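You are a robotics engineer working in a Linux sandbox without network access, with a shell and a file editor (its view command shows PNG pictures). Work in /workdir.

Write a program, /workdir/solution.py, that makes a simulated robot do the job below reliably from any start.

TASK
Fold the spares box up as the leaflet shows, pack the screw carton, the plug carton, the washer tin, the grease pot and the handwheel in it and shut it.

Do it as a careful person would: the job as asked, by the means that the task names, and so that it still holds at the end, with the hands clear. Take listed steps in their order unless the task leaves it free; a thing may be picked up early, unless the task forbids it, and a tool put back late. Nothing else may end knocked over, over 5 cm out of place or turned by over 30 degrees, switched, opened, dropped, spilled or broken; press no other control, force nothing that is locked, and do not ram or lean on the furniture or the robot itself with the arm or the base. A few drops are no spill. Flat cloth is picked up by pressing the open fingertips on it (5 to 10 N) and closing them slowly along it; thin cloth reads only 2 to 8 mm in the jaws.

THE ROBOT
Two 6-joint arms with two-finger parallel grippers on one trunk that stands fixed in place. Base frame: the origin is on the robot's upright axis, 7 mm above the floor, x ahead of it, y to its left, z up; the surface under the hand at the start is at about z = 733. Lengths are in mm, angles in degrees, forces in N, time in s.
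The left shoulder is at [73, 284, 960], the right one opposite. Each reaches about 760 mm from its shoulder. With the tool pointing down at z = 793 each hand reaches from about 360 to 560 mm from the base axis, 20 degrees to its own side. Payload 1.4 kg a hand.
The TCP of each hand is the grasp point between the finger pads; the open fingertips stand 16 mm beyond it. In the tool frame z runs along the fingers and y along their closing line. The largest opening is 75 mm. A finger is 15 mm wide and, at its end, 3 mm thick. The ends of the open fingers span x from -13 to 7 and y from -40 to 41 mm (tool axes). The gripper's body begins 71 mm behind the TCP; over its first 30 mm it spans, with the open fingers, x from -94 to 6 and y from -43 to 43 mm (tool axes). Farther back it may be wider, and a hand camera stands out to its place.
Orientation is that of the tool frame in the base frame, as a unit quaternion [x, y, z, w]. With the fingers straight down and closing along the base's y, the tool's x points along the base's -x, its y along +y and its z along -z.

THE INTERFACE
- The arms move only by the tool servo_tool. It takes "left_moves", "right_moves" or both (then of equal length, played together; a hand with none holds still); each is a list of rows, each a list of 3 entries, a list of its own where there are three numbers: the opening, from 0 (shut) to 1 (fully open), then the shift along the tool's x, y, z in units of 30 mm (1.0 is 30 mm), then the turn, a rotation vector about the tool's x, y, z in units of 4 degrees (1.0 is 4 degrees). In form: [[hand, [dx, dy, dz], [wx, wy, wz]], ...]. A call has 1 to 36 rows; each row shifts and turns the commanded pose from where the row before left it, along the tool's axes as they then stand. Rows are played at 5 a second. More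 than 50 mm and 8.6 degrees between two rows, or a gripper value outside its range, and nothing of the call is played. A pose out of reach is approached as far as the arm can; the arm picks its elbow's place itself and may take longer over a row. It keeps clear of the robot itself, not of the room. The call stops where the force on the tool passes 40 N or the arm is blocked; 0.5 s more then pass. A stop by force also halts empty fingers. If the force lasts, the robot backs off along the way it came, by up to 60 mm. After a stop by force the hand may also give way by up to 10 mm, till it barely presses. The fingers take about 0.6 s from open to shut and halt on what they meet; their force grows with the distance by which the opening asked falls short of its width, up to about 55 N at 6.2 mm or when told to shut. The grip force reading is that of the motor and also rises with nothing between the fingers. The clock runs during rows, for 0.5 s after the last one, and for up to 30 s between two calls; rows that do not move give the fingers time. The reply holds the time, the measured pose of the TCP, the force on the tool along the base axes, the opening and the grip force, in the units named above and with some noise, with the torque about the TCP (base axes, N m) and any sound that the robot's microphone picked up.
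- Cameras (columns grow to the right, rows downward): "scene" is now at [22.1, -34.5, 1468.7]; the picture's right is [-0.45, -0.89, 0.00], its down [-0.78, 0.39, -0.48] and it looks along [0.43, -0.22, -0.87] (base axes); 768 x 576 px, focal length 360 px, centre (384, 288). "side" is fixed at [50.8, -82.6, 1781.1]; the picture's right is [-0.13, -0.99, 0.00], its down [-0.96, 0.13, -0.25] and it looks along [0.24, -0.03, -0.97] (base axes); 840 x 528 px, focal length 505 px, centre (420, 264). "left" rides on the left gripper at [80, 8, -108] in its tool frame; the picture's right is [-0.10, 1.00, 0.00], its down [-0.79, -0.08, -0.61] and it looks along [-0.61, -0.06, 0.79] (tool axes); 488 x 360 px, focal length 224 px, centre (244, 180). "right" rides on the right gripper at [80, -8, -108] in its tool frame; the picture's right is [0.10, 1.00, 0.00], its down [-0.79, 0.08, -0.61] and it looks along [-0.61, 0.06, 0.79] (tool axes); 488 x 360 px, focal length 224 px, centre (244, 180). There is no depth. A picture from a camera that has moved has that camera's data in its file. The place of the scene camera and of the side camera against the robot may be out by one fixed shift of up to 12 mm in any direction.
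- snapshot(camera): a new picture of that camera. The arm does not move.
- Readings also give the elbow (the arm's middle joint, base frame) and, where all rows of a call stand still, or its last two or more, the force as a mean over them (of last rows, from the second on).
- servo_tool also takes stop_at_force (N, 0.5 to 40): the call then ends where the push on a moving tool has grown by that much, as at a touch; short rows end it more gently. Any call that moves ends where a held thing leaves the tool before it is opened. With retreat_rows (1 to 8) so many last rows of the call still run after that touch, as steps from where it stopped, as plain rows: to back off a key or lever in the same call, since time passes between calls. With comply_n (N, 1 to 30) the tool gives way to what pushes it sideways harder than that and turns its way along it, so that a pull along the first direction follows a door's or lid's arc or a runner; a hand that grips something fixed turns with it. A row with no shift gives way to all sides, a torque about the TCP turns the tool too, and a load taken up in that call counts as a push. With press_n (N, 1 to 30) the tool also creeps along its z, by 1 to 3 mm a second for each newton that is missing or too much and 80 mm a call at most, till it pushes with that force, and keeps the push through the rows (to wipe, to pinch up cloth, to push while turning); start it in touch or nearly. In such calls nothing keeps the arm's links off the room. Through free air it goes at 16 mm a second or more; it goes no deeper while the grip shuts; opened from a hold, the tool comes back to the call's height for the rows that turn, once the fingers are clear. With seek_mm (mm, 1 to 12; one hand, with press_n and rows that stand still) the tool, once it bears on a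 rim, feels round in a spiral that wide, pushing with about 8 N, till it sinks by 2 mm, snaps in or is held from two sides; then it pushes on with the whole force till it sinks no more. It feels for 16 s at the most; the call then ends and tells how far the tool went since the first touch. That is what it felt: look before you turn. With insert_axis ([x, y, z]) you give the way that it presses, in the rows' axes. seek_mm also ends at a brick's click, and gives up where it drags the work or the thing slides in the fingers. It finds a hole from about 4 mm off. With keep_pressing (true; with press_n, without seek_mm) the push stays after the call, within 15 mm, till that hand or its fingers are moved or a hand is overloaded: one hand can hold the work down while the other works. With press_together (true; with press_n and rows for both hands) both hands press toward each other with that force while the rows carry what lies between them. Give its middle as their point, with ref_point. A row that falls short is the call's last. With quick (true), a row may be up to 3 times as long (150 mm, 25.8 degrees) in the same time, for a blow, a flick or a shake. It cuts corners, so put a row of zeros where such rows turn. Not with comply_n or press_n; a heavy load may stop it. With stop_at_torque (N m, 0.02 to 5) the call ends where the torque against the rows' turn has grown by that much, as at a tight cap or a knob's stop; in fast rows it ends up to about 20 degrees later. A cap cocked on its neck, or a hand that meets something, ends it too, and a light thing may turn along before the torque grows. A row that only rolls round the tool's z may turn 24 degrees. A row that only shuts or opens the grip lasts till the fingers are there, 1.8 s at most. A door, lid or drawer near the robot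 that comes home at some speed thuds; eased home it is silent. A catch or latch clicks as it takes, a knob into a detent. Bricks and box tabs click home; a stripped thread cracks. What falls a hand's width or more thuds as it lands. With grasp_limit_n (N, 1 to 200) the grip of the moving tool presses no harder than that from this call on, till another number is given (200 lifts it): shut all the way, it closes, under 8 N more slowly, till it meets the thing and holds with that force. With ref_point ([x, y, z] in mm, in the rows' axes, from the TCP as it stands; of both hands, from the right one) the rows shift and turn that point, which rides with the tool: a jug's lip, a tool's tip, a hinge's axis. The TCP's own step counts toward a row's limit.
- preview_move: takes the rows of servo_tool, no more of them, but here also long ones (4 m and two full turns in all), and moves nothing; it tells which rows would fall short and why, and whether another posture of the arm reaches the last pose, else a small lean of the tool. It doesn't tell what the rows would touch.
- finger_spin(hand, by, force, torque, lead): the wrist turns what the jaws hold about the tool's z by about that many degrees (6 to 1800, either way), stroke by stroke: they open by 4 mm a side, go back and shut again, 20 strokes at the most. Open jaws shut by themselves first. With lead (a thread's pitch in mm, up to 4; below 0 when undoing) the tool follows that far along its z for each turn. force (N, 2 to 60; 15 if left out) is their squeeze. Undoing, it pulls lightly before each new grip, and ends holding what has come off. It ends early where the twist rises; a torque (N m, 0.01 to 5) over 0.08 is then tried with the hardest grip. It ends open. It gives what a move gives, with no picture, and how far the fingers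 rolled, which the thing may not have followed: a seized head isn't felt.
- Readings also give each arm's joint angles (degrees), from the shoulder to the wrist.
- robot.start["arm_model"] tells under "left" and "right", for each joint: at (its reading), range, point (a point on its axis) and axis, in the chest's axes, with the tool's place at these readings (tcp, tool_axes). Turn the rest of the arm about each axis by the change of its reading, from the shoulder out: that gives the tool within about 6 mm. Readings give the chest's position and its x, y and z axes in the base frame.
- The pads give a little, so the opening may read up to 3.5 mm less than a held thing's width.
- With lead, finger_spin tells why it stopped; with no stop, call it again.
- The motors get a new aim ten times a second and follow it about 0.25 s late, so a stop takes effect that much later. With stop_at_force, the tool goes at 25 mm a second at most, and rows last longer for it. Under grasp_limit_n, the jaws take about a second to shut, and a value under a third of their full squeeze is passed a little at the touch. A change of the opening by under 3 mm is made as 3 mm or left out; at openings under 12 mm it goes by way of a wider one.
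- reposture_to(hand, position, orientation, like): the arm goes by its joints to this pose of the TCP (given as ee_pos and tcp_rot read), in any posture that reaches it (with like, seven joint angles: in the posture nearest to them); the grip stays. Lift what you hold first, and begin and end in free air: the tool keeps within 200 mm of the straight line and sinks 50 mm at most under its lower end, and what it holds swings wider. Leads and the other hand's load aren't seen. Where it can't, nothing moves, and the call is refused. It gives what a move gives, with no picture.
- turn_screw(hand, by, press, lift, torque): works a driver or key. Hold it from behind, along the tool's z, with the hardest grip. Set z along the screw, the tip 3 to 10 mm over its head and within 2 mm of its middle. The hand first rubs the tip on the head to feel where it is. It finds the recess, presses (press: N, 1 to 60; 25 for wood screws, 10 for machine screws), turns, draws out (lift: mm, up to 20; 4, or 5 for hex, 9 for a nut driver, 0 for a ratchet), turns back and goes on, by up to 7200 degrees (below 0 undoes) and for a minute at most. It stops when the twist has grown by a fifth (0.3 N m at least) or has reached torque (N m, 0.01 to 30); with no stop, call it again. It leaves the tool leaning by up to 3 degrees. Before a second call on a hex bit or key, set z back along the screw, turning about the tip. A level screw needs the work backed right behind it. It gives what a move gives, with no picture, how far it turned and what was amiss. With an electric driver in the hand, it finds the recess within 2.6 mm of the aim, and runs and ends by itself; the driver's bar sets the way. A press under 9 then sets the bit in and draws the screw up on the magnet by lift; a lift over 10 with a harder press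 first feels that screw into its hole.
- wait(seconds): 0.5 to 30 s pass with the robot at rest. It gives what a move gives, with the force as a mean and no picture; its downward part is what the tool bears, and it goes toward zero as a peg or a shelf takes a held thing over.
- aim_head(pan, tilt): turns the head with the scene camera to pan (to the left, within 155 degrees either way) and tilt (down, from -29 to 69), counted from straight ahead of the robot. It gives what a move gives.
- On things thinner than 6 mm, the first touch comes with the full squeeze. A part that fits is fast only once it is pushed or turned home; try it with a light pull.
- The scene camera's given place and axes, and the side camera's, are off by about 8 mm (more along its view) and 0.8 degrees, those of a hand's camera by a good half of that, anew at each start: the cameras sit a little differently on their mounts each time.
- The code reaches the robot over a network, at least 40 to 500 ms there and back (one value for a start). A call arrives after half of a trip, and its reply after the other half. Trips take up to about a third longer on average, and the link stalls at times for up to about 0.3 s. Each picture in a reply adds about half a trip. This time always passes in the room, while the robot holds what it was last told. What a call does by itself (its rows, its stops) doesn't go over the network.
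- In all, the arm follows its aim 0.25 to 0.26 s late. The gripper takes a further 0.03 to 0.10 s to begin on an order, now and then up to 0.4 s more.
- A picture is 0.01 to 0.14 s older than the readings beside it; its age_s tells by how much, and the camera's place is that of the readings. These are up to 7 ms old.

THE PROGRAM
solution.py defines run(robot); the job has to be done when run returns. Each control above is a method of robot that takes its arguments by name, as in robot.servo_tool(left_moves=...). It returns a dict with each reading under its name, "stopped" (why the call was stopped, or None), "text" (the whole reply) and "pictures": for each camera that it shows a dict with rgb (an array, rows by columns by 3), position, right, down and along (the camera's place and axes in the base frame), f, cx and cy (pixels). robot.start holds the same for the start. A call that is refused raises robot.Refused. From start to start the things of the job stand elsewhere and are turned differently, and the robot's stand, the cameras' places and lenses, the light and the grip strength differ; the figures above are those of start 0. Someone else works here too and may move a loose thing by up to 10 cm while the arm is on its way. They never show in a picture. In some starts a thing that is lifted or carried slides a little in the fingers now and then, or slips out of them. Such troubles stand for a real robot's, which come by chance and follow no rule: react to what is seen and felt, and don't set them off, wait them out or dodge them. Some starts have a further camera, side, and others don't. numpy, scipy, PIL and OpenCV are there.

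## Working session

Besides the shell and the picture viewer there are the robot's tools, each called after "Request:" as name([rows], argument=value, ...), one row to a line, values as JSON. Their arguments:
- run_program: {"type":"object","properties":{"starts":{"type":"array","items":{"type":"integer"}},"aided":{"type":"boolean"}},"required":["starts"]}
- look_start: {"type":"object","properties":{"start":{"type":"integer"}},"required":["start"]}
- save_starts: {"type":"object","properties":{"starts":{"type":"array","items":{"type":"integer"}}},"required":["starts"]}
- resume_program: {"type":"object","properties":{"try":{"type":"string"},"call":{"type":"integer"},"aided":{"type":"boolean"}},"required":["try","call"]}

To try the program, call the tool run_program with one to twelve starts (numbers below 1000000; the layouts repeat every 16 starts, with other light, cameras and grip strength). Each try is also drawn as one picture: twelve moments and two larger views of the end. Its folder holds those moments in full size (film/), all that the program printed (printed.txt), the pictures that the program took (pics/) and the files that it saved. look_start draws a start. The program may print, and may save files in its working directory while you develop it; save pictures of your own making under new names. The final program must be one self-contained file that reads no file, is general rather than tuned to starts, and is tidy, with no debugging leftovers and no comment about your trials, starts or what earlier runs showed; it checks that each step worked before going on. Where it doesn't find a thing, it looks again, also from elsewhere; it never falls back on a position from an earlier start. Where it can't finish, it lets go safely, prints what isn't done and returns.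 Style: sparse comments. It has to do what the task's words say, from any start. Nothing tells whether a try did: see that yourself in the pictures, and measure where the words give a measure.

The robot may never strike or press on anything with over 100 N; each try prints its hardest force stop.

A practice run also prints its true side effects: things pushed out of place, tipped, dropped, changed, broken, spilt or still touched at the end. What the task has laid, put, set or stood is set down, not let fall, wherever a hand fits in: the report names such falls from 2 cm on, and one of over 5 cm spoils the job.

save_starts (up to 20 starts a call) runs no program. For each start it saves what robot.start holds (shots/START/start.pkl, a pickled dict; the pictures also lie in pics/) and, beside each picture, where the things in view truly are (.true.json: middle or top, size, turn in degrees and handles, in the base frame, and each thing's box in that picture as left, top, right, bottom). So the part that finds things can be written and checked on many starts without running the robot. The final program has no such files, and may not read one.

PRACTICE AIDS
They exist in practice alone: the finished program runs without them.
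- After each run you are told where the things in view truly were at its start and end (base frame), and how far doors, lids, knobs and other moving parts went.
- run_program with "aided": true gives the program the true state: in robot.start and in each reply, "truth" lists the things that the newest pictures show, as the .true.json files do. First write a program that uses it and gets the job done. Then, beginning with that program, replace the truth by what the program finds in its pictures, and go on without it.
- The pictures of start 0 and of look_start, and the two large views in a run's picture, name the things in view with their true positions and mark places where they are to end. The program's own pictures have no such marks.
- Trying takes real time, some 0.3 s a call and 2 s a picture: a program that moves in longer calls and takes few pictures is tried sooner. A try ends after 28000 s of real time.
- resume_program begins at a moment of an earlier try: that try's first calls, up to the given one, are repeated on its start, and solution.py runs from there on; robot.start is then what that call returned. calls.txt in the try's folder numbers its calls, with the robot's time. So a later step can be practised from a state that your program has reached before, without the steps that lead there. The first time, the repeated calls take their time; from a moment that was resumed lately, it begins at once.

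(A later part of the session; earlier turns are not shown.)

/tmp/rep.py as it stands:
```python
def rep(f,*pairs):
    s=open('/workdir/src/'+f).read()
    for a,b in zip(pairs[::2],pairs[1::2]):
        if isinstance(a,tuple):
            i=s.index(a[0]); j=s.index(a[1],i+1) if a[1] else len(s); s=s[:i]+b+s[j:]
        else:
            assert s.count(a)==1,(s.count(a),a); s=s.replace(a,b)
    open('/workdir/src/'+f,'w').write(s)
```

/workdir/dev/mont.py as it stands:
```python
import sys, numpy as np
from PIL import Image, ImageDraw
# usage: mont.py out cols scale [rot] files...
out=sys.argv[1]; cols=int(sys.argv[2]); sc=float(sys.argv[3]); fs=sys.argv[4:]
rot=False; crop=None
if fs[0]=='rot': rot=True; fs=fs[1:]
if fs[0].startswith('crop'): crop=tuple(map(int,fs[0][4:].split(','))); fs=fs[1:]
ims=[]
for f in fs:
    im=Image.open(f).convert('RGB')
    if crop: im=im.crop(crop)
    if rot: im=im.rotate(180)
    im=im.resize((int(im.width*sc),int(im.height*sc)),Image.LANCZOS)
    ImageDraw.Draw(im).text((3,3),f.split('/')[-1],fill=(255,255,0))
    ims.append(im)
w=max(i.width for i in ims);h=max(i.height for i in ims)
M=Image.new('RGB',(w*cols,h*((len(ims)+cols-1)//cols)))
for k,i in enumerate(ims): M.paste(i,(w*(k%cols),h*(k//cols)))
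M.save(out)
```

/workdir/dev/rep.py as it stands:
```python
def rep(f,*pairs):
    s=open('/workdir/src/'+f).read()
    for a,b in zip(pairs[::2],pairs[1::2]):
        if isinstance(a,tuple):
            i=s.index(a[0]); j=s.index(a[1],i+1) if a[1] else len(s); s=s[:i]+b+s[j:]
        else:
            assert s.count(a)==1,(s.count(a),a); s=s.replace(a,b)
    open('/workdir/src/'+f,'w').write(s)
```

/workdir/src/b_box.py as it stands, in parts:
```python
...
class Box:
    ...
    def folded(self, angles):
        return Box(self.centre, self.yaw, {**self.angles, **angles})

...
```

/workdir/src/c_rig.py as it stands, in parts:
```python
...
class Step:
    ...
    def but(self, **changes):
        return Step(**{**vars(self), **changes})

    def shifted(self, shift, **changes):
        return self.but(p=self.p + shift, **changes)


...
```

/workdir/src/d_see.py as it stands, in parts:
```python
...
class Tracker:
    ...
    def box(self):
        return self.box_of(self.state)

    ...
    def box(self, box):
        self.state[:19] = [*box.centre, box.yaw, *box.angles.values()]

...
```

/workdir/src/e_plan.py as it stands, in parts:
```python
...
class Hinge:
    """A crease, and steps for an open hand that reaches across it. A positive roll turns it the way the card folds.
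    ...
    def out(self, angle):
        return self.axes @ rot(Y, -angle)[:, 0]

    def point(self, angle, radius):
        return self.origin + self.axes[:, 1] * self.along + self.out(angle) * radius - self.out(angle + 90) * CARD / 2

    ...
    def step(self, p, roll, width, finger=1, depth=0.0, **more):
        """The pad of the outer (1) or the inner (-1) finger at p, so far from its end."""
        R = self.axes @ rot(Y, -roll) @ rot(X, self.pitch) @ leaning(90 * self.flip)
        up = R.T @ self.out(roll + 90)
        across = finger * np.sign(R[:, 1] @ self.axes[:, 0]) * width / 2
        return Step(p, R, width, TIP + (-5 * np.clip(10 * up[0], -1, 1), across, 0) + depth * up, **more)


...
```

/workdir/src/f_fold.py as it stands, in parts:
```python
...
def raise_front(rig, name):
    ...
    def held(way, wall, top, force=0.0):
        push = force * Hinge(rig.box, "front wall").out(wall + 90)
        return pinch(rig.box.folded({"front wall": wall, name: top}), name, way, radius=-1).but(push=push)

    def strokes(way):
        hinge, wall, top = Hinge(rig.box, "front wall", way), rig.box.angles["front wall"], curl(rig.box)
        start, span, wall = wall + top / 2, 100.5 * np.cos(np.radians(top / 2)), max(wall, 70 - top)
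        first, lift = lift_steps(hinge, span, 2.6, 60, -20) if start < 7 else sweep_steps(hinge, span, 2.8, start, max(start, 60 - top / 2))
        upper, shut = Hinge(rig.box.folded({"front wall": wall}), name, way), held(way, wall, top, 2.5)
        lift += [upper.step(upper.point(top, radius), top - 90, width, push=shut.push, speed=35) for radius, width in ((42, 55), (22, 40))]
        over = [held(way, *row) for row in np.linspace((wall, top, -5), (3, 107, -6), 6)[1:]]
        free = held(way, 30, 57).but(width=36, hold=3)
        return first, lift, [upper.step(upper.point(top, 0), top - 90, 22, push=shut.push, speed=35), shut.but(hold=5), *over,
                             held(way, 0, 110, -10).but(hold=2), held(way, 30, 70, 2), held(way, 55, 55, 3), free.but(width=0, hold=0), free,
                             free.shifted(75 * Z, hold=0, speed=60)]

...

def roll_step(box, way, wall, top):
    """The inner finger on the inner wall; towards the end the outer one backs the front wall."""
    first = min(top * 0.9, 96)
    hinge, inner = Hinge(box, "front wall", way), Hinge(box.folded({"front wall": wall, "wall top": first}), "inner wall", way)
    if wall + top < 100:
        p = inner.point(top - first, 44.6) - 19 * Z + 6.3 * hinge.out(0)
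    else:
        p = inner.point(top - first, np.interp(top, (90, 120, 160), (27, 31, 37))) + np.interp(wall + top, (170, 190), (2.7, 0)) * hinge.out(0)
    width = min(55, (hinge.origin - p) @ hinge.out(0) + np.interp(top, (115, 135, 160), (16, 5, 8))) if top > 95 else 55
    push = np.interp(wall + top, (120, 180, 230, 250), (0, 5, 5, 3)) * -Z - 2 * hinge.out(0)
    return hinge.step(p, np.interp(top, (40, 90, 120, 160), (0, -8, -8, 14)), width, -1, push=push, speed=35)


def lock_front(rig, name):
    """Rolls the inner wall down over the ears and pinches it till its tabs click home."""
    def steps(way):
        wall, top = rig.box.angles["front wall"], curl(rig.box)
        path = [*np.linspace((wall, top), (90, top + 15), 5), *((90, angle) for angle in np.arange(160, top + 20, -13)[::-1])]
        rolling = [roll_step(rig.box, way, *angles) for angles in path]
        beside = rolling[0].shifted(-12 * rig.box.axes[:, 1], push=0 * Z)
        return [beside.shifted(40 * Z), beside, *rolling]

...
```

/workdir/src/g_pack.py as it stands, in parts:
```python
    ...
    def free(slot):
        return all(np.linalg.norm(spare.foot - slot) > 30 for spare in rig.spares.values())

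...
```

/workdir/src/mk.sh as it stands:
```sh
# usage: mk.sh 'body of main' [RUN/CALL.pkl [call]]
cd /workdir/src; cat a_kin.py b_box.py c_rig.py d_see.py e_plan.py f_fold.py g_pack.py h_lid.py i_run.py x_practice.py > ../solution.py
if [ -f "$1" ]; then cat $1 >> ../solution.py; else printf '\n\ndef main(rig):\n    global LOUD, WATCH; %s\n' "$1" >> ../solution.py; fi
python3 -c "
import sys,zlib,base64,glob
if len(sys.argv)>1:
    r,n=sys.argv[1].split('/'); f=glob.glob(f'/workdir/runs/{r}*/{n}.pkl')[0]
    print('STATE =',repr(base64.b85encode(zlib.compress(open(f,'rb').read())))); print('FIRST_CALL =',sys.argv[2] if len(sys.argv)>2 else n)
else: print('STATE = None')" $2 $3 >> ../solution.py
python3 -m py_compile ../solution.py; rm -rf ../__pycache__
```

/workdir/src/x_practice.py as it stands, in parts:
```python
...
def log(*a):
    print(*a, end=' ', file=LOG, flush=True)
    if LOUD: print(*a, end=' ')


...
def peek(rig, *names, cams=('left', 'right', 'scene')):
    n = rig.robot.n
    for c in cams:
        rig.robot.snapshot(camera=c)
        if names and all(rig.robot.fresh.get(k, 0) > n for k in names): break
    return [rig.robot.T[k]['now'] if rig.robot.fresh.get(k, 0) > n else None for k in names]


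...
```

```bash
cd /workdir; head -48 runs/129_start3/log.txt | cut -c1-150; ls runs/129_start3/pics | wc -l; ls runs/129_start3/pics | sed -n '60,100p' | tr '\n' ' '
```

```text
#5 
900s <wt@535> place -150->-51 300,120,12 aside screw carton lookr 0 grasp 12 [458.  -82.  739.7] [0. 2. 0.] 43.1 held lift 7.0 slid l 4 4 plan-24 r (2
 [3.7, 1.7, 1.3] off [1. 3. 3.] P [-0.  8.  1.] [295.0, 120.0] 
 [7.7, 6.2, 5.4] off [ 1.  3. -1.] P [-0.  8.  2.] [295.0, 120.0] 
 [10.9, 9.4, 8.5] off [ 2.  3. -2.] P [-0.  8.  2.] [295.0, 120.0] 
 [15.3, 10.7, 9.5] off [ 2.  3. -1.] P [-0.  6.  1.] [295.0, 120.0] 
 [20.7, 10.7, 9.5] off [3. 3. 0.] P [-0.  5.  1.] [295.0, 120.0] 
 [25.0, 10.6, 9.5] off [3. 3. 2.] P [-0.  3.  1.] [295.0, 120.0] 
 [32.9, 10.6, 9.5] off [ 3.  3. -2.] P [-0.  3.  1.] [295.0, 120.0] 
 [39.3, 10.3, 9.2] off [ 3.  3. -2.] P [-0.  3.  1.] [295.0, 120.0] 
 [45.3, 9.7, 8.6] off [ 2.  3. -1.] P [-0.  3.  1.] [295.0, 120.0] 
 [52.4, 9.3, 8.3] off [ 2.  3. -3.] P [-0.  2.  1.] [295.0, 120.0] 
 [22.5, 0.5, 0.7] off [-4. -2. -8.] P [0. 0. 2.] [295.0, 120.0] 
 [22.5, 0.5, 0.7] off [-3. -4.  2.] P [ 0. -1.  1.] [295.0, 120.0] peak75,-3N 
 [22.5, 0.5, 0.7] off [ -1. -10.  -6.] P [-0.  2.  1.] [295.0, 120.0] 
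 [22.5, 0.5, 0.7] off [ -0. -12.  -6.] P [-0.  2.  1.] [295.0, 120.0] 
 [20.0, 0.5, 0.7] off [12. 29. 15.] P [ 0. -4. -3.] [295.0, 120.0] 
 [14.7, 0.3, 0.7] off [12. 25. 13.] P [ 0. -4. -4.] [295.0, 120.0] 
 [7.7, -0.4, 0.2] off [12. 21. 13.] P [ 0. -3. -5.] [295.0, 120.0] 
 [0.0, -0.4, 0.3] off [12. 17. 11.] P [ 0. -2. -6.] [295.0, 120.0] 
 [0.0, -0.4, 0.3] off [12. 14. -0.] P [ 0. -0. -6.] [295.0, 120.0] 
 [0.0, -0.4, 0.4] off [12. 14. -3.] P [ -0.   0. -10.] [295.0, 120.0] 
 [8.8, -0.4, 0.3] off [-1. -5. -1.] P [-0.  1.  2.] [295.0, 120.0] 
 [8.8, -0.4, 0.3] off [ -1. -13.  -4.] P [-0.  2.  2.] [295.0, 120.0] 
 [8.8, -0.4, 0.3] off [ 3. -0.  3.] P [0. 0. 0.] [295.0, 120.0] 
 [8.8, -0.4, 0.3] off [4. 1. 2.] P [0. 0. 0.] [295.0, 120.0] 
 [8.8, -0.4, 0.3] off [4. 1. 3.] P [0. 0. 0.] [295.0, 120.0] g 9/8/9,-0/0/0,0/-4/-4  => [ 5. -4.] 0 wt-0/0 iw0/-4 ls86/90 rs83/89 rfe78/99 
1067s <wt@638> plan-20 r (0, 1, 9) -25,50 
 [15.5, -0.1, 0.3] off [-1.  3.  1.] P [-0.  1.  1.] [295.0, 120.0] 
 [24.5, 1.8, 1.4] off [-1.  3.  2.] P [-0.  2.  1.] [296.0, 120.0] 
 [33.0, 4.0, 3.3] off [-1.  3.  2.] P [-0.  2.  1.] [296.0, 120.0] 
 [42.5, 6.3, 5.4] off [-2.  3.  0.] P [-0.  3.  1.] [295.0, 120.0] 
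 [52.5, 8.1, 7.0] off [-2.  3. -0.] P [-0.  3.  0.] [295.0, 120.0] 
 [42.1, 5.1, 4.7] off [ -0.   2. -14.] P [-0.  4.  1.] [296.0, 120.0] 
 [39.4, 4.6, 4.1] off [1. 2. 5.] P [-0.  0. -0.] [296.0, 120.0] 
 [39.7, 4.5, 4.1] off [2. 3. 5.] P [-0.  2.  0.] [296.0, 119.0] 
 [42.1, 4.4, 4.0] off [2. 2. 1.] P [-0.  3.  1.] [296.0, 119.0] peak80,1N 
 [47.9, 8.0, 7.1] off [ 2.  4. -6.] P [-0.  2.  1.] [296.0, 119.0] 
 [64.2, 4.2, 2.1] off [3. 5. 2.] P [-0.  2.  1.] [296.0, 119.0] 
 [48.2, 23.0, 7.6] off [1. 7. 4.] P [ 0. -4. -3.] [296.0, 119.0] 
 [37.9, 39.3, 8.3] off [2. 4. 3.] P [ 0. -4. -4.] [296.0, 119.0] 
 [25.1, 59.7, 8.8] off [2. 2. 2.] P [ 0. -3. -5.] [296.0, 119.0] 
 [18.5, 71.2, 10.5] off [ 1. -2. -3.] P [ 0. -2. -6.] [296.0, 119.0] 
 [7.9, 82.9, 16.9] off [ 2. -3. -7.] P [ 0. -0. -6.] [296.0, 119.0] 
 [-0.0, 87.3, 21.0] off [ 2. -2. -4.] P [ -0.   0. -10.] [296.0, 119.0] 
 [25.7, 66.6, 8.3] off [ 2. -2. -0.] P [-0.  1.  2.] [296.0, 119.0] 
 [48.7, 55.2, 6.3] off [2. 0. 0.] P [-0.  2.  2.] [296.0, 119.0] 
 [24.2, 57.0, 6.3] off [ 2. -0.  1.] P [0. 0. 0.] [296.0, 119.0] 
230
665_right.png 667_right.json 667_right.png 669_right.json 669_right.png 671_right.json 671_right.png 673_right.json 673_right.png 675_right.json 675_right.png 677_right.json 677_right.png 679_right.json 679_right.png 685_scene.json 685_scene.png 688_left.json 688_left.png 692_right.json 692_right.png 696_scene.json 696_scene.png 698_left.json 698_left.png 702_scene.json 702_scene.png 704_right.json 704_right.png 707_right.json 707_right.png 709_right.json 709_right.png 711_right.json 711_right.png 713_right.json 713_right.png 715_right.json 715_right.png 717_right.json 717_right.png 
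```

```bash
cd /workdir; ls runs/129_start3/pics | grep png | awk -F_ '$1>762 && $1<800' | tr '\n' ' '; cd runs/129_start3/pics; python3 /workdir/dev/mont.py /workdir/v/a.png 3 1.0 $(ls *right.png | awk -F_ '$1>762 && $1<790' | tail -6)
```

```text
765_scene.png 767_left.png 771_scene.png 774_scene.png 776_left.png 781_scene.png 784_scene.png 786_left.png 790_scene.png 792_left.png 796_scene.png 798_right.png Traceback (most recent call last):
  File "/workdir/dev/mont.py", line 6, in <module>
    if fs[0]=='rot': rot=True; fs=fs[1:]
       ~~^^^
IndexError: list index out of range
```

View /workdir/v/a.png

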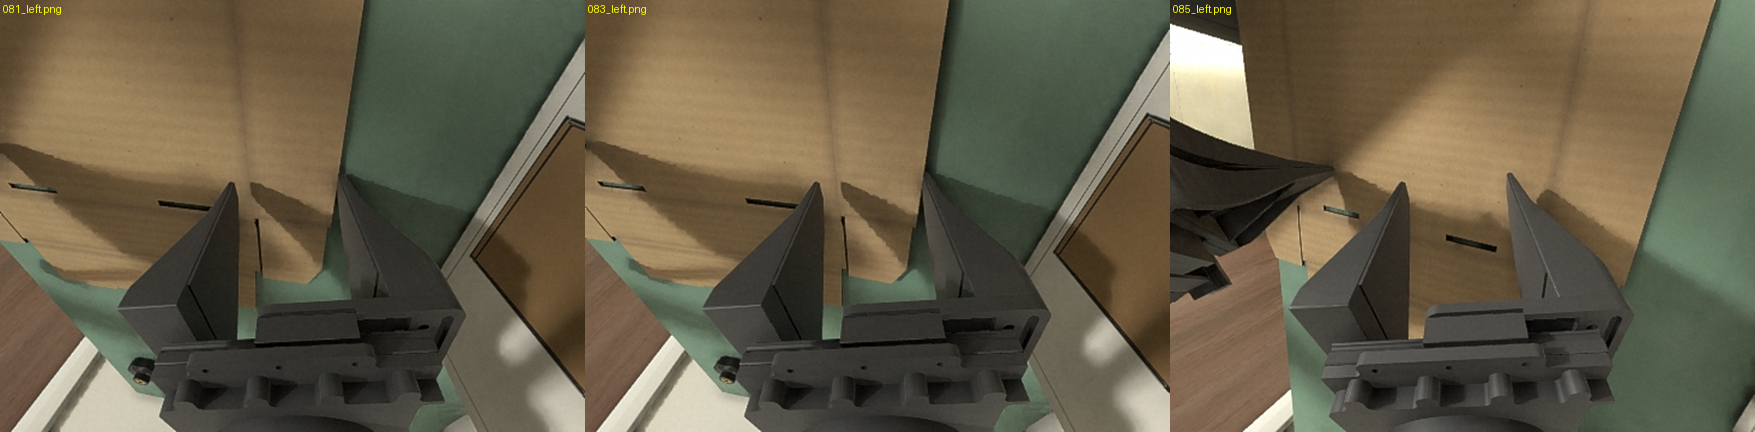

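```bash
cd /workdir; ls runs/129_start3/pics | grep png | awk -F_ '$1>700 && $1<766' | tr '\n' ' '; sed -n '770,786p' runs/129_start3/calls.txt | cut -c1-100
```

```text
702_scene.png 704_right.png 707_right.png 709_right.png 711_right.png 713_right.png 715_right.png 717_right.png 719_right.png 721_right.png 723_right.png 725_right.png 727_right.png 729_right.png 731_right.png 733_right.png 735_right.png 737_right.png 739_right.png 741_right.png 743_right.png 745_right.png 747_right.png 749_right.png 754_scene.png 757_left.png 761_right.png 765_scene.png 770 1437.8 s snapshot
771 1439.0 s servo_tool
772 1440.4 s servo_tool
773 1441.3 s servo_tool
774 1442.2 s servo_tool
775 1442.3 s snapshot
776 1444.0 s servo_tool
777 1444.9 s servo_tool
778 1445.8 s servo_tool
779 1446.7 s servo_tool
780 1446.9 s snapshot
781 1448.1 s servo_tool
782 1449.0 s servo_tool
783 1450.0 s servo_tool
784 1450.8 s servo_tool
785 1451.0 s snapshot
786 1455.8 s servo_tool
```

```bash
cd /workdir/runs/129_start3/pics; python3 /workdir/dev/mont.py /workdir/v/a.png 3 1.0 715_right.png 719_right.png 721_right.png 723_right.png 725_right.png 727_right.png; grep -l '"t"' 7[0-2]*json | head -2; cat 715_right.json | head -c 400;  grep -n snapshot ../calls.txt | awk '$1+0>740 && $1+0<800' | cut -d: -f2 | tr '\n' ';'
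```

```text
{"position": [246.3, -30.0, 937.7], "right": [-0.3513, 0.9331, -0.0762], "down": [0.6827, 0.3111, 0.6611], "along": [0.6407, 0.1803, -0.7464], "f": 223.6, "cx": 244.0, "cy": 180.0, "age_s": 0.037}741 1412.2 s snapshot;743 1413.7 s snapshot;748 1419.3 s snapshot;751 1422.2 s snapshot;753 1424.0 s snapshot;755 1425.8 s snapshot;757 1427.5 s snapshot;759 1428.7 s snapshot;762 1431.0 s snapshot;765 1433.2 s snapshot;770 1437.8 s snapshot;775 1442.3 s snapshot;780 1446.9 s snapshot;785 1451.0 s snapshot;791 1465.7 s snapshot;794 1473.0 s snapshot;798 1486.8 s snapshot;
```

View /workdir/v/a.png

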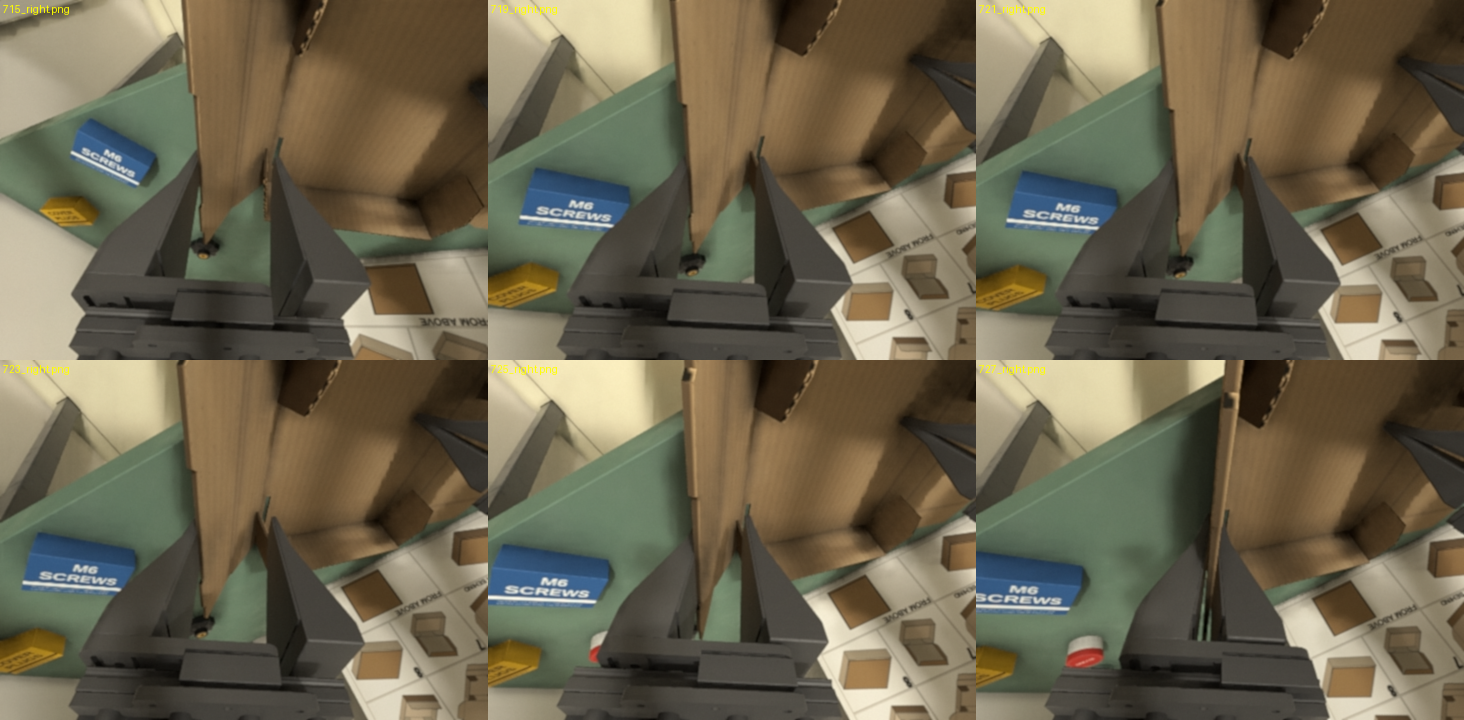

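```bash
cd /workdir/runs/129_start3/pics; ls | grep png | awk -F_ '$1>796' | tr '\n' ' ' | sed 's/.png//g'; python3 /workdir/dev/mont.py /workdir/v/a.png 3 1.0 $(ls *right.png | awk -F_ '$1>796' | sed -n '8,13p')
```

```text
798_right 803_right 806_right 808_right 810_right 812_right 814_right 817_right 820_right 825_right 830_right 835_right 840_right 846_scene 849_left 853_right 857_scene 859_left 863_scene 865_left 869_scene 871_left 875_scene 877_right 880_right 882_right 887_right 889_right 894_right 900_right 904_right 909_right 938_scene 941_left 945_right 
```

View /workdir/v/a.png

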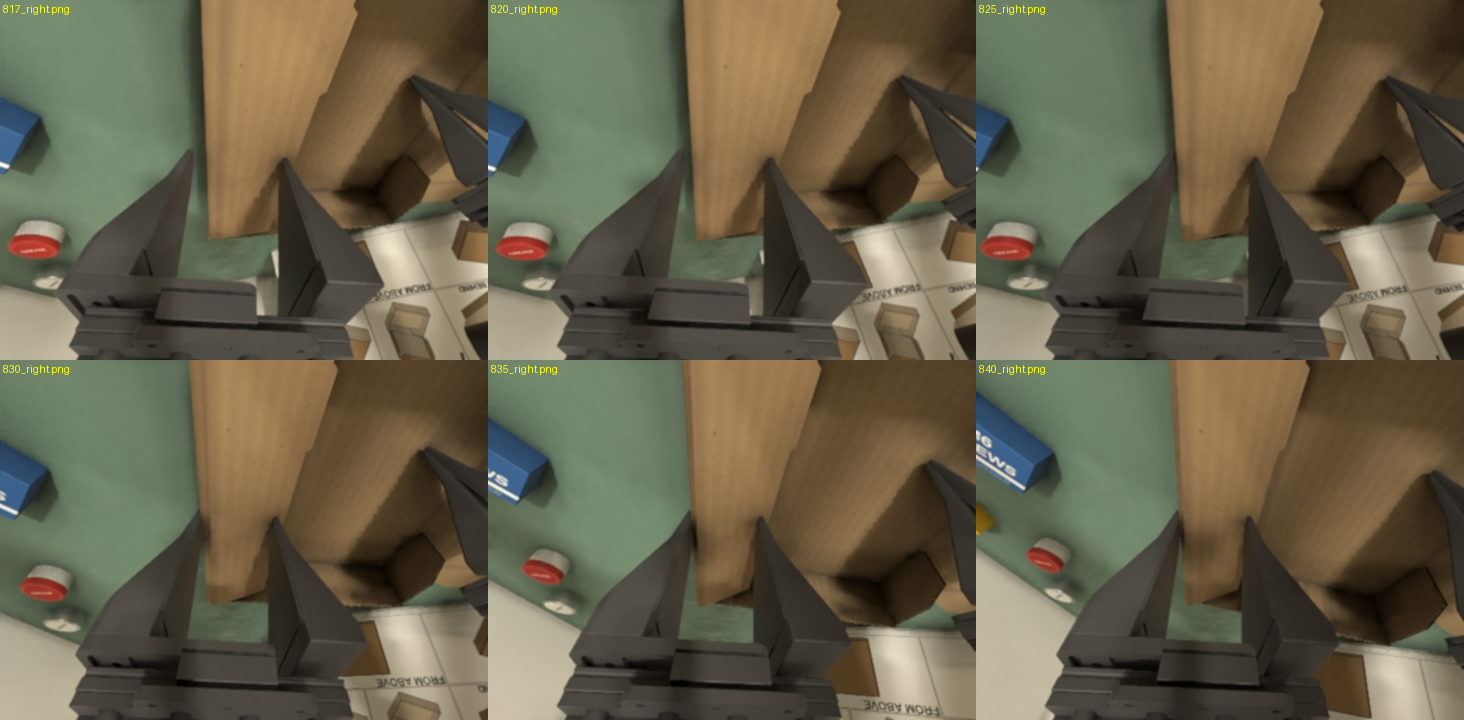

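```bash
cd /workdir/dev; python3 - <<'E'
from rep import rep
rep('e_plan.py','np.sign(R[:, 1] @ self.axes[:, 0])','np.sign(R[:, 1] @ self.out(roll))')
rep('f_fold.py',('def roll_step','def lock_front'),'''def roll_step(box, way, wall, top):
    """The inner finger on the inner wall; once the front wall is upright, the outer one backs it."""
    first, roll = min(top * 0.9, 96), np.interp(top, (90, 120, 160), (-20, -8, 14))
    hinge, inner = Hinge(box, "front wall", way), Hinge(box.folded({"front wall": wall, "wall top": first}), "inner wall", way)
    p = inner.point(top - first, np.interp(top, (90, 120, 160), (27, 31, 37))) + np.interp(wall + top, (170, 190), (2.7, 0)) * hinge.out(0)
    gap = (hinge.origin - p) @ hinge.out(0) + np.interp(top, (120, 160), (1.5, 8))
    push = np.interp(wall + top, (120, 180, 230, 250), (0, 5, 5, 3)) * -Z - np.interp(wall, (60, 90), (2, 4)) * hinge.out(0)
    return hinge.step(p, roll, 55 if wall < 90 else gap / np.cos(np.radians(roll)), -1, push=push, speed=35)


''',
('        path = [*np.linspace((wall, top), (90, top + 15)','        rolling = [roll_step'),'''        path = [*np.linspace((wall, top), (72, max(top, 88)), 4), *((90, angle) for angle in np.linspace(max(top, 86), 160, 7))]
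''',
'''        lift += [upper.step(upper.point(top, radius), top - 90, width, push=shut.push, speed=35) for radius, width in ((42, 55), (22, 40))]
''','''        down = [upper.step(upper.point(top, radius), top - 90, width, push=shut.push - upper.out(top), speed=35)
                for radius, width in ((40, 55), (20, 40), (0, 22))]
''','''return first, lift, [upper.step(upper.point(top, 0), top - 90, 22, push=shut.push, speed=35), shut.but(hold=5), *over,
                             held(way, 0, 110, -10).but(hold=2), held(way, 30, 70, 2), held(way, 55, 55, 3), free.but(width=0, hold=0), free,
                             free.shifted(75 * Z, hold=0, speed=60)]''','''back = [held(way, 0, 110, -10).but(hold=2), held(way, 30, 70, 2), held(way, 55, 55, 3), held(way, 30, 57), free]
        return first, lift + down[:2], [down[2], shut.but(hold=5), *over, *back, free.shifted(75 * Z, hold=0, speed=60)]''')
E
cd ../src; sh mk.sh 'WATCH=("front wall","wall top","inner wall"); job(rig,5,7)' 121_start3/535
```

```text
(no output)
```

Request:
resume_program(try="121_start3", call=535, aided=true)

```text
start 3: the program ran to its end; ended at 1509 s after 248 calls; force stops 1, the hardest at 71 N; side effects: none; picture: runs/130_start3/film.png
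truly, at the start (base frame, mm): spares box middle [340.0, 200.0, 744.0], turned 67.0 degrees; screw carton middle [456.0, -81.0, 754.0], turned 53.0 degrees; spares box inside top [338.0, 200.0, 746.0], turned 67.0 degrees; plug carton middle [572.0, -178.0, 754.0], turned 119.0 degrees; washer tin middle [692.0, -66.0, 753.0], turned -22.0 degrees; grease pot middle [578.0, -76.0, 755.0], turned 117.0 degrees; handwheel middle [598.0, 23.0, 755.0], turned 178.0 degrees; spares box left side middle [290.0, 84.0, 744.0], turned to 0.0 degrees (shut 90.0, open 0.0); spares box left back ear middle [183.0, 130.0, 744.0], turned to 0.0 degrees (shut 90.0, open 0.0); spares box back wall middle [233.0, 246.0, 744.0], turned to -0.0 degrees (shut 90.0, open 0.0); spares box left front ear middle [397.0, 37.0, 744.0], turned to -0.0 degrees (shut 90.0, open 0.0); spares box front wall middle [446.0, 153.0, 744.0], turned to -0.0 degrees (shut 90.0, open 0.0); spares box wall top middle [472.0, 142.0, 744.0], turned to -0.0 degrees (shut 90.0, open 0.0); spares box inner wall middle [497.0, 132.0, 744.0], turned to -0.0 degrees (shut 90.0, open 0.0); spares box right side middle [390.0, 315.0, 744.0], turned to 0.0 degrees (shut 90.0, open 0.0); spares box right back ear middle [284.0, 361.0, 744.0], turned to 0.0 degrees (shut 90.0, open 0.0)
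truly, at the end (base frame, mm): spares box middle [332.0, 120.0, 744.0], turned 22.0 degrees; screw carton middle [429.0, -109.0, 754.0], turned 74.0 degrees; spares box inside top [331.0, 121.0, 746.0], turned 22.0 degrees; plug carton middle [572.0, -178.0, 754.0], turned 119.0 degrees; washer tin middle [692.0, -66.0, 753.0], turned -22.0 degrees; grease pot middle [578.0, -76.0, 755.0], turned 117.0 degrees; handwheel middle [598.0, 23.0, 755.0], turned 178.0 degrees; spares box lid middle [247.0, 331.0, 744.0], turned to -0.1 degrees (shut 90.0, open 0.0); spares box back wall middle [288.0, 228.0, 744.0], turned to 0.1 degrees (shut 90.0, open 0.0); spares box left back ear middle [229.0, 178.0, 769.0], turned to 81.4 degrees (shut 90.0, open 0.0); spares box right back ear middle [366.0, 233.0, 769.0], turned to 82.0 degrees (shut 90.0, open 0.0); spares box left lid wing middle [138.0, 290.0, 744.0], turned to 0.0 degrees (shut 90.0, open 0.0); spares box right lid wing middle [353.0, 377.0, 744.0], turned to 0.1 degrees (shut 90.0, open 0.0); spares box lid flap middle [207.0, 429.0, 744.0], turned to 0.0 degrees (shut 90.0, open 0.0); leaflet middle [484.0, 419.0, 890.0], turned -51.0 degrees; spares box left side middle [238.0, 82.0, 769.0], turned to 90.0 degrees (shut 90.0, open 0.0)
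truly, parts that move: spares box left side turns from 90 (shut) to 0 (open) degrees: 0 at the start, 0 to 91.3 on the way, 90 at the end; spares box left back ear turns from 90 (shut) to 0 (open) degrees: 0 at the start, 0 to 81.7 on the way, 81.4 at the end; spares box back wall turns from 90 (shut) to 0 (open) degrees: -0 at the start, -0.1 to 0.1 on the way, 0.1 at the end; spares box left front ear turns from 90 (shut) to 0 (open) degrees: -0 at the start, -0 to 101.3 on the way, 89.6 at the end; spares box front wall turns from 90 (shut) to 0 (open) degrees: -0 at the start, -0 to 90.9 on the way, 89.5 at the end; spares box wall top turns from 90 (shut) to 0 (open) degrees: -0 at the start, -1.1 to 100.4 on the way, 79.9 at the end; spares box inner wall turns from 90 (shut) to 0 (open) degrees: -0 at the start, -0 to 110 on the way, 99.1 at the end; spares box right side turns from 90 (shut) to 0 (open) degrees: 0 at the start, 0 to 90 on the way, 90 at the end
```

```bash
cd /workdir; cat > dev/lw.sh <<'E'
# usage: lw.sh RUN  (compact watch log)
sed -E 's/ \[[0-9.]+, [-0-9.]+\]//; s/\.[0-9]([],])/\1/g; s/\.([] ])/\1/g; s/  +/ /g; s/\[ /[/g; s/-0([] ,])/0\1/g; s/, /,/g; s/ off / /; s/ P / /' /workdir/runs/$1*/log.txt | cut -c1-${2:-260} | tr '\n' ';' | sed 's/ ; /;/g'; echo
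E
sh dev/lw.sh 130
```

```text
#5 ;3s <wt@535> place -150->-51 300,120,12 aside screw carton lookr 0 grasp 12 [458 -82 739] [0 2 1] 43.1 held lift 7.0 slid l 4 4 plan-24 r (20,1,9) 0,50;[3,2,1] [1 3 2] [0 8 1];[7,5,5] [2 3 -1] [0 8 2];[11,9,8] [2 3 -2] [0 8 2];[14,10,9] [2 3 0] [0 6 1];[20,10,9] [3 3 -1] [0 5 1];[24,10,9] [3 3 2] [0 3 0];[32,10,9] [2 3 -1] [0 3 1];[38,10,9] [2 3 -1] [0 3 1];[46,9,8] [2 3 -2] [0 3 1];[53,9,8] [2 3 -4] [0 2 1];[56,7,7] [-3 2 10] [0 1 1];[65,7,6] [-2 2 -3] [0 3 1];[70,5,4] [-4 1 -6] [0 2 1] peak75,-2N;[69,1,1] [4 -3 1] [0 3 0];[70,-1,0] [3 -4 1] [0 2 1];[56,18,2] [1 1 1] [0 -4 -3];[42,38,4] [1 1 1] [0 -4 -4];[24,66,4] [1 1 3] [0 -3 -5];[10,86,4] [1 0 3] [0 -2 -6];[0,100,8] [0 -3 -1] [0 0 -6];[0,100,8] [1 -3 -4] [0 0 -10];[25,70,2] [1 -2 0] [0 1 2];[49,58,1] [1 -1 0] [0 2 2];[24,61,1] [1 0 1] [0 0 0];[20,55,1] [1 0 1] [0 0 0];[20,55,1] [4 1 2] [0 0 0] g 21/18/19,55/37/35,1/28/26 => [6 -1] 0 wt55/35 iw1/26 ls85/90 rs81/89 rfe78/99 #6 ;187s <wt@640> plan-20 r (20,1,10) 25,50 plan-4 l (0,-1,-10) place -51->-7 340,120,23 slid l 3 3 plan-6 l (0,1,0) plan-20 r (-20,1,10) -25,50;[19,60,1] [2 -2 0] [0 2 0];[35,67,1] [3 -1 3] [0 2 0];[50,73,2] [3 3 1] [0 2 0];[66,87,4] [2 1 2] [1 3 -2];[89,77,4] [1 -3 -2] [1 4 -3];[90,86,8] [0 -2 -1] [1 3 -9];[90,90,11] [0 -2 -5] [1 3 -9];[90,86,26] [0 0 -7] [1 3 -19] [699 STOP stopped in row 2 (right hand): the force on the tool passed its limit ] [] FAILED the arms were stopped: stopped in row 2 (right hand): the force on the tool passed its limit at 71 N (the readings are from after the sto;326s <wt@717> plan-17 r (0,1,10) -25,50 plan-6 l (0,-1,-10) plan-11 l (0,1,10) plan-17 r (20,1,10) -25,50;[60,61,22] [3 -4 2] [0 2 -1];[65,62,22] [2 -2 2] [0 2 -1];[70,62,22] [1 -2 0] [0 2 -1];[75,64,22] [0 -2 0] [1 2 -2];[86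,70,26] [-1 0 2] [1 3 -3];[90,71,26] [-1 -2 -2] [0 3 -2];[90,79,30] [-1 -2 -2] [0 3 -3];[89,88,35] [-1 -3 -1] [0 3 -4];[90,92,37] [-1 -4 -2] [0 2 -4];[90,97,43] [-2 -4 -3] [0 2 -4];[90,98,58] [0 -5 -3] [0 1 -7] 14.8 15.4 16.2 [768 click,click] 16.5 g 90/90/90,80/81/81,99/101/101 => [2 -2] 0 wt80/81 iw99/101 ;END <end@783> ;
```

```bash
cd /workdir/runs/130_start3/pics; ls | grep png | awk -F_ '$1>690' | tr '\n' ' ' | sed 's/.png//g'; sed -n '690,702p' ../calls.txt | tr '\n' ';'; grep -o "FAILED.*" ../log.txt
```

```text
691_left 695_right 699_scene 701_left 705_scene 708_scene 710_left 715_scene 718_scene 720_left 724_scene 726_left 730_scene 732_right 735_right 737_right 739_right 741_right 743_right 747_right 749_right 754_right 765_scene 768_left 772_right 776_scene 778_left 782_scene 784_left 788_scene 790_left 794_scene 796_right 799_right 801_right 803_right 805_right 807_right 809_right 811_right 813_right 815_right 817_right 820_right 831_scene 834_left 838_right 690 1332.8 s servo_tool;691 1333.0 s snapshot;692 1334.2 s servo_tool;693 1334.4 s snapshot;694 1335.5 s servo_tool;695 1336.4 s servo_tool;696 1337.3 s servo_tool;697 1338.2 s servo_tool;698 1338.4 s snapshot;699 1339.5 s servo_tool;700 1341.6 s servo_tool;701 1343.7 s servo_tool;702 1347.7 s servo_tool;FAILED the arms were stopped: stopped in row 2 (right hand): the force on the tool passed its limit at 71 N (the readings are from after the stop); the commanded pose is now the measured one DRIFT right [ 0.5  0.6 -0.5 -0.4 -0.1  0.4] DRIFT left [1.8 0.2 0.5 0.1 1.  2.2] g 52/52/53,56/50/48,22/37/37  => [ 3. -1.] 0 wt56/48 iw22/37 lfe87/84 rfe85/99 
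```

```bash
cd /workdir/runs/130_start3/pics; python3 /workdir/dev/mont.py /workdir/v/a.png 3 1.0 743_right.png 749_right.png 754_right.png 811_right.png 813_right.png 817_right.png
```

```text
(no output)
```

View /workdir/v/a.png

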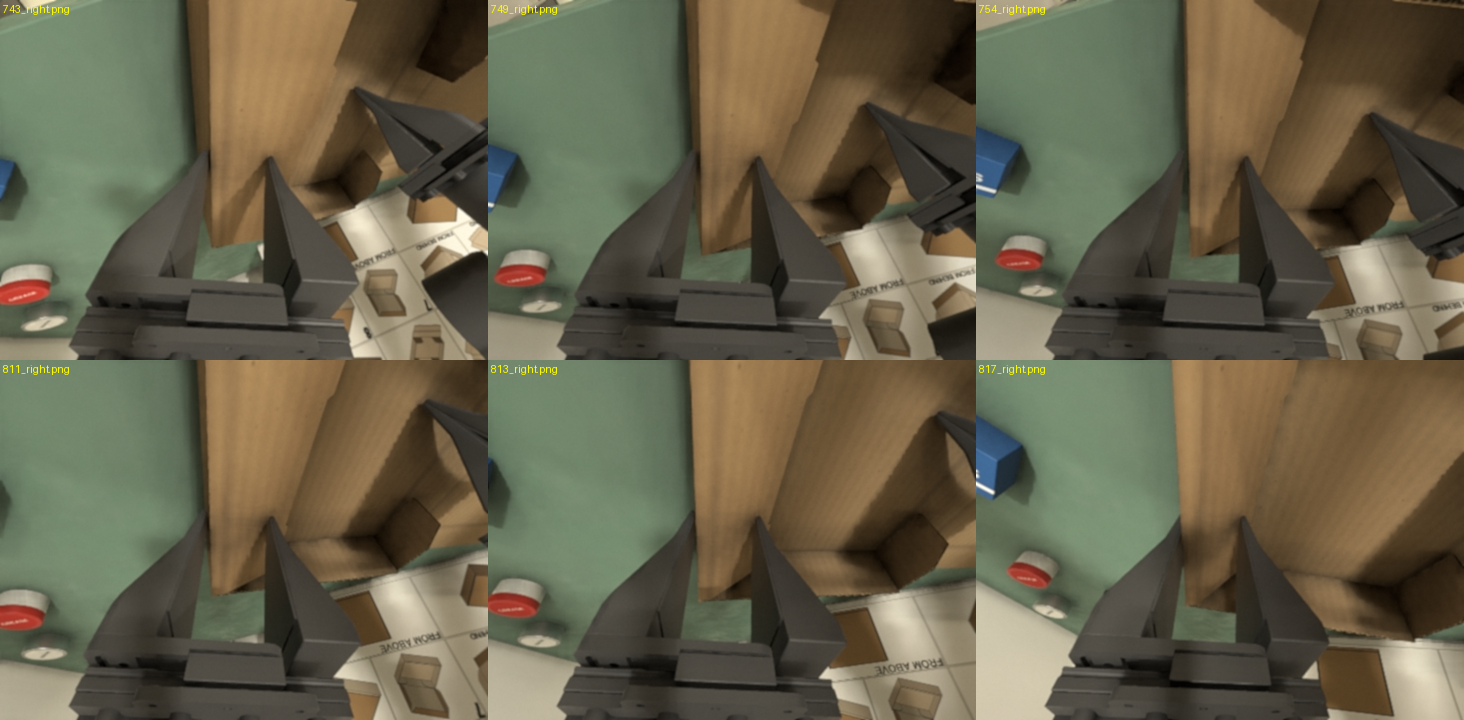

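```bash
cd /workdir/src; cat > ../exp/e3.py <<'E'


def main(rig):
    global WATCH
    WATCH=("front wall","wall top","inner wall","left side","right side","left front ear","right front ear")
    log(peek(rig,*WATCH))
    try: lock_front(rig,"wall top")
    except Failed as f: log(f)
    log(peek(rig,*WATCH))
E
sh mk.sh ../exp/e3.py 130_start3/640
```

```text
(no output)
```

Request:
resume_program(try="130_start3", call=640, aided=true)

```text
start 3: the program ran to its end; ended at 1345 s after 83 calls; force stops 1, the hardest at 90 N; side effects: spares is still touched; spares front is still touched; spares inner is still touched; picture: runs/131_start3/film.png
truly, at the start (base frame, mm): spares box middle [340.0, 200.0, 744.0], turned 67.0 degrees; screw carton middle [456.0, -81.0, 754.0], turned 53.0 degrees; spares box inside top [338.0, 200.0, 746.0], turned 67.0 degrees; plug carton middle [572.0, -178.0, 754.0], turned 119.0 degrees; washer tin middle [692.0, -66.0, 753.0], turned -22.0 degrees; grease pot middle [578.0, -76.0, 755.0], turned 117.0 degrees; handwheel middle [598.0, 23.0, 755.0], turned 178.0 degrees; spares box left side middle [290.0, 84.0, 744.0], turned to 0.0 degrees (shut 90.0, open 0.0); spares box left back ear middle [183.0, 130.0, 744.0], turned to 0.0 degrees (shut 90.0, open 0.0); spares box back wall middle [233.0, 246.0, 744.0], turned to -0.0 degrees (shut 90.0, open 0.0); spares box left front ear middle [397.0, 37.0, 744.0], turned to -0.0 degrees (shut 90.0, open 0.0); spares box front wall middle [446.0, 153.0, 744.0], turned to -0.0 degrees (shut 90.0, open 0.0); spares box wall top middle [472.0, 142.0, 744.0], turned to -0.0 degrees (shut 90.0, open 0.0); spares box inner wall middle [497.0, 132.0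, 744.0], turned to -0.0 degrees (shut 90.0, open 0.0); spares box right side middle [390.0, 315.0, 744.0], turned to 0.0 degrees (shut 90.0, open 0.0); spares box right back ear middle [284.0, 361.0, 744.0], turned to 0.0 degrees (shut 90.0, open 0.0)
truly, at the end (base frame, mm): spares box middle [336.0, 120.0, 744.0], turned 22.0 degrees; screw carton middle [429.0, -109.0, 754.0], turned 74.0 degrees; spares box inside top [335.0, 122.0, 746.0], turned 22.0 degrees; plug carton middle [572.0, -178.0, 754.0], turned 119.0 degrees; washer tin middle [692.0, -66.0, 753.0], turned -22.0 degrees; grease pot middle [578.0, -76.0, 755.0], turned 117.0 degrees; handwheel middle [598.0, 23.0, 755.0], turned 178.0 degrees; spares box inner wall middle [363.0, 55.0, 773.0], turned to 47.8 degrees (shut 90.0, open 0.0); spares box front wall middle [371.0, 36.0, 769.0], turned to 90.0 degrees (shut 90.0, open 0.0); spares box wall top middle [370.0, 39.0, 793.0], turned to 97.2 degrees (shut 90.0, open 0.0); spares box left back ear middle [233.0, 177.0, 768.0], turned to 81.4 degrees (shut 90.0, open 0.0); spares box left front ear middle [303.0, 12.0, 768.0], turned to 90.8 degrees (shut 90.0, open 0.0); spares box back wall middle [292.0, 228.0, 744.0], turned to -0.0 degrees (shut 90.0, open 0.0); spares box right front ear middle [436.0, 66.0, 768.0], turned to 90.3 degrees (shut 90.0, open 0.0); spares box left side middle [243.0, 82.0, 769.0], turned to 91.3 degrees (shut 90.0, open 0.0); spares box right back ear middle [369.0, 234.0, 768.0], turned to 82.1 degrees (shut 90.0, open 0.0)
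truly, parts that move: spares box left side turns from 90 (shut) to 0 (open) degrees: 0 at the start, 0 to 91.3 on the way, 91.3 at the end; spares box left back ear turns from 90 (shut) to 0 (open) degrees: 0 at the start, 0 to 81.7 on the way, 81.4 at the end; spares box back wall turns from 90 (shut) to 0 (open) degrees: -0 at the start, -0.1 to -0 on the way, -0 at the end; spares box left front ear turns from 90 (shut) to 0 (open) degrees: -0 at the start, -0 to 102.5 on the way, 90.8 at the end; spares box front wall turns from 90 (shut) to 0 (open) degrees: -0 at the start, -0 to 91 on the way, 90 at the end; spares box wall top turns from 90 (shut) to 0 (open) degrees: -0 at the start, -1.1 to 100.4 on the way, 97.2 at the end; spares box inner wall turns from 90 (shut) to 0 (open) degrees: -0 at the start, -0 to 47.8 on the way, 47.8 at the end; spares box right side turns from 90 (shut) to 0 (open) degrees: 0 at the start, 0 to 88.8 on the way, 87.7 at the end
```

```bash
cd /workdir; sh dev/lw.sh 131
```

```text
[None,None,None,84,None,None,None] plan-20 r (20,1,10) 25,50 plan-4 l (0,-1,-10) place -55->-7 340,120,23 slid l 3 3 plan-5 l (0,1,0) plan-20 r (0,1,10) -25,50;[19,60,1,89,None,82,78] [3 -3 -1] [0 2 0];[35,66,1,87,None,82,79] [3 -1 3] [0 2 0];[48,73,2,86,None,84,81] [3 4 2] [1 2 0];[63,88,5,85,None,85,86] [2 1 2] [1 3 -2];[86,78,4,85,None,97,104] [0 -2 -2] [1 4 -3];[90,87,7,89,None,101,107] [-1 -3 -1] [1 3 -9];[91,89,10,90,None,101,106] [-2 -2 -5] [1 3 -9];[90,87,17,90,None,100,103] [-1 -2 -10] [0 2 -19] [720 STOP stopped in row 1 (right hand): the force on the tool passed its limit ] [] the arms were stopped: stopped in row 1 (right hand): the force on the tool passed its limit at 90 N (the readings are from a;
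```

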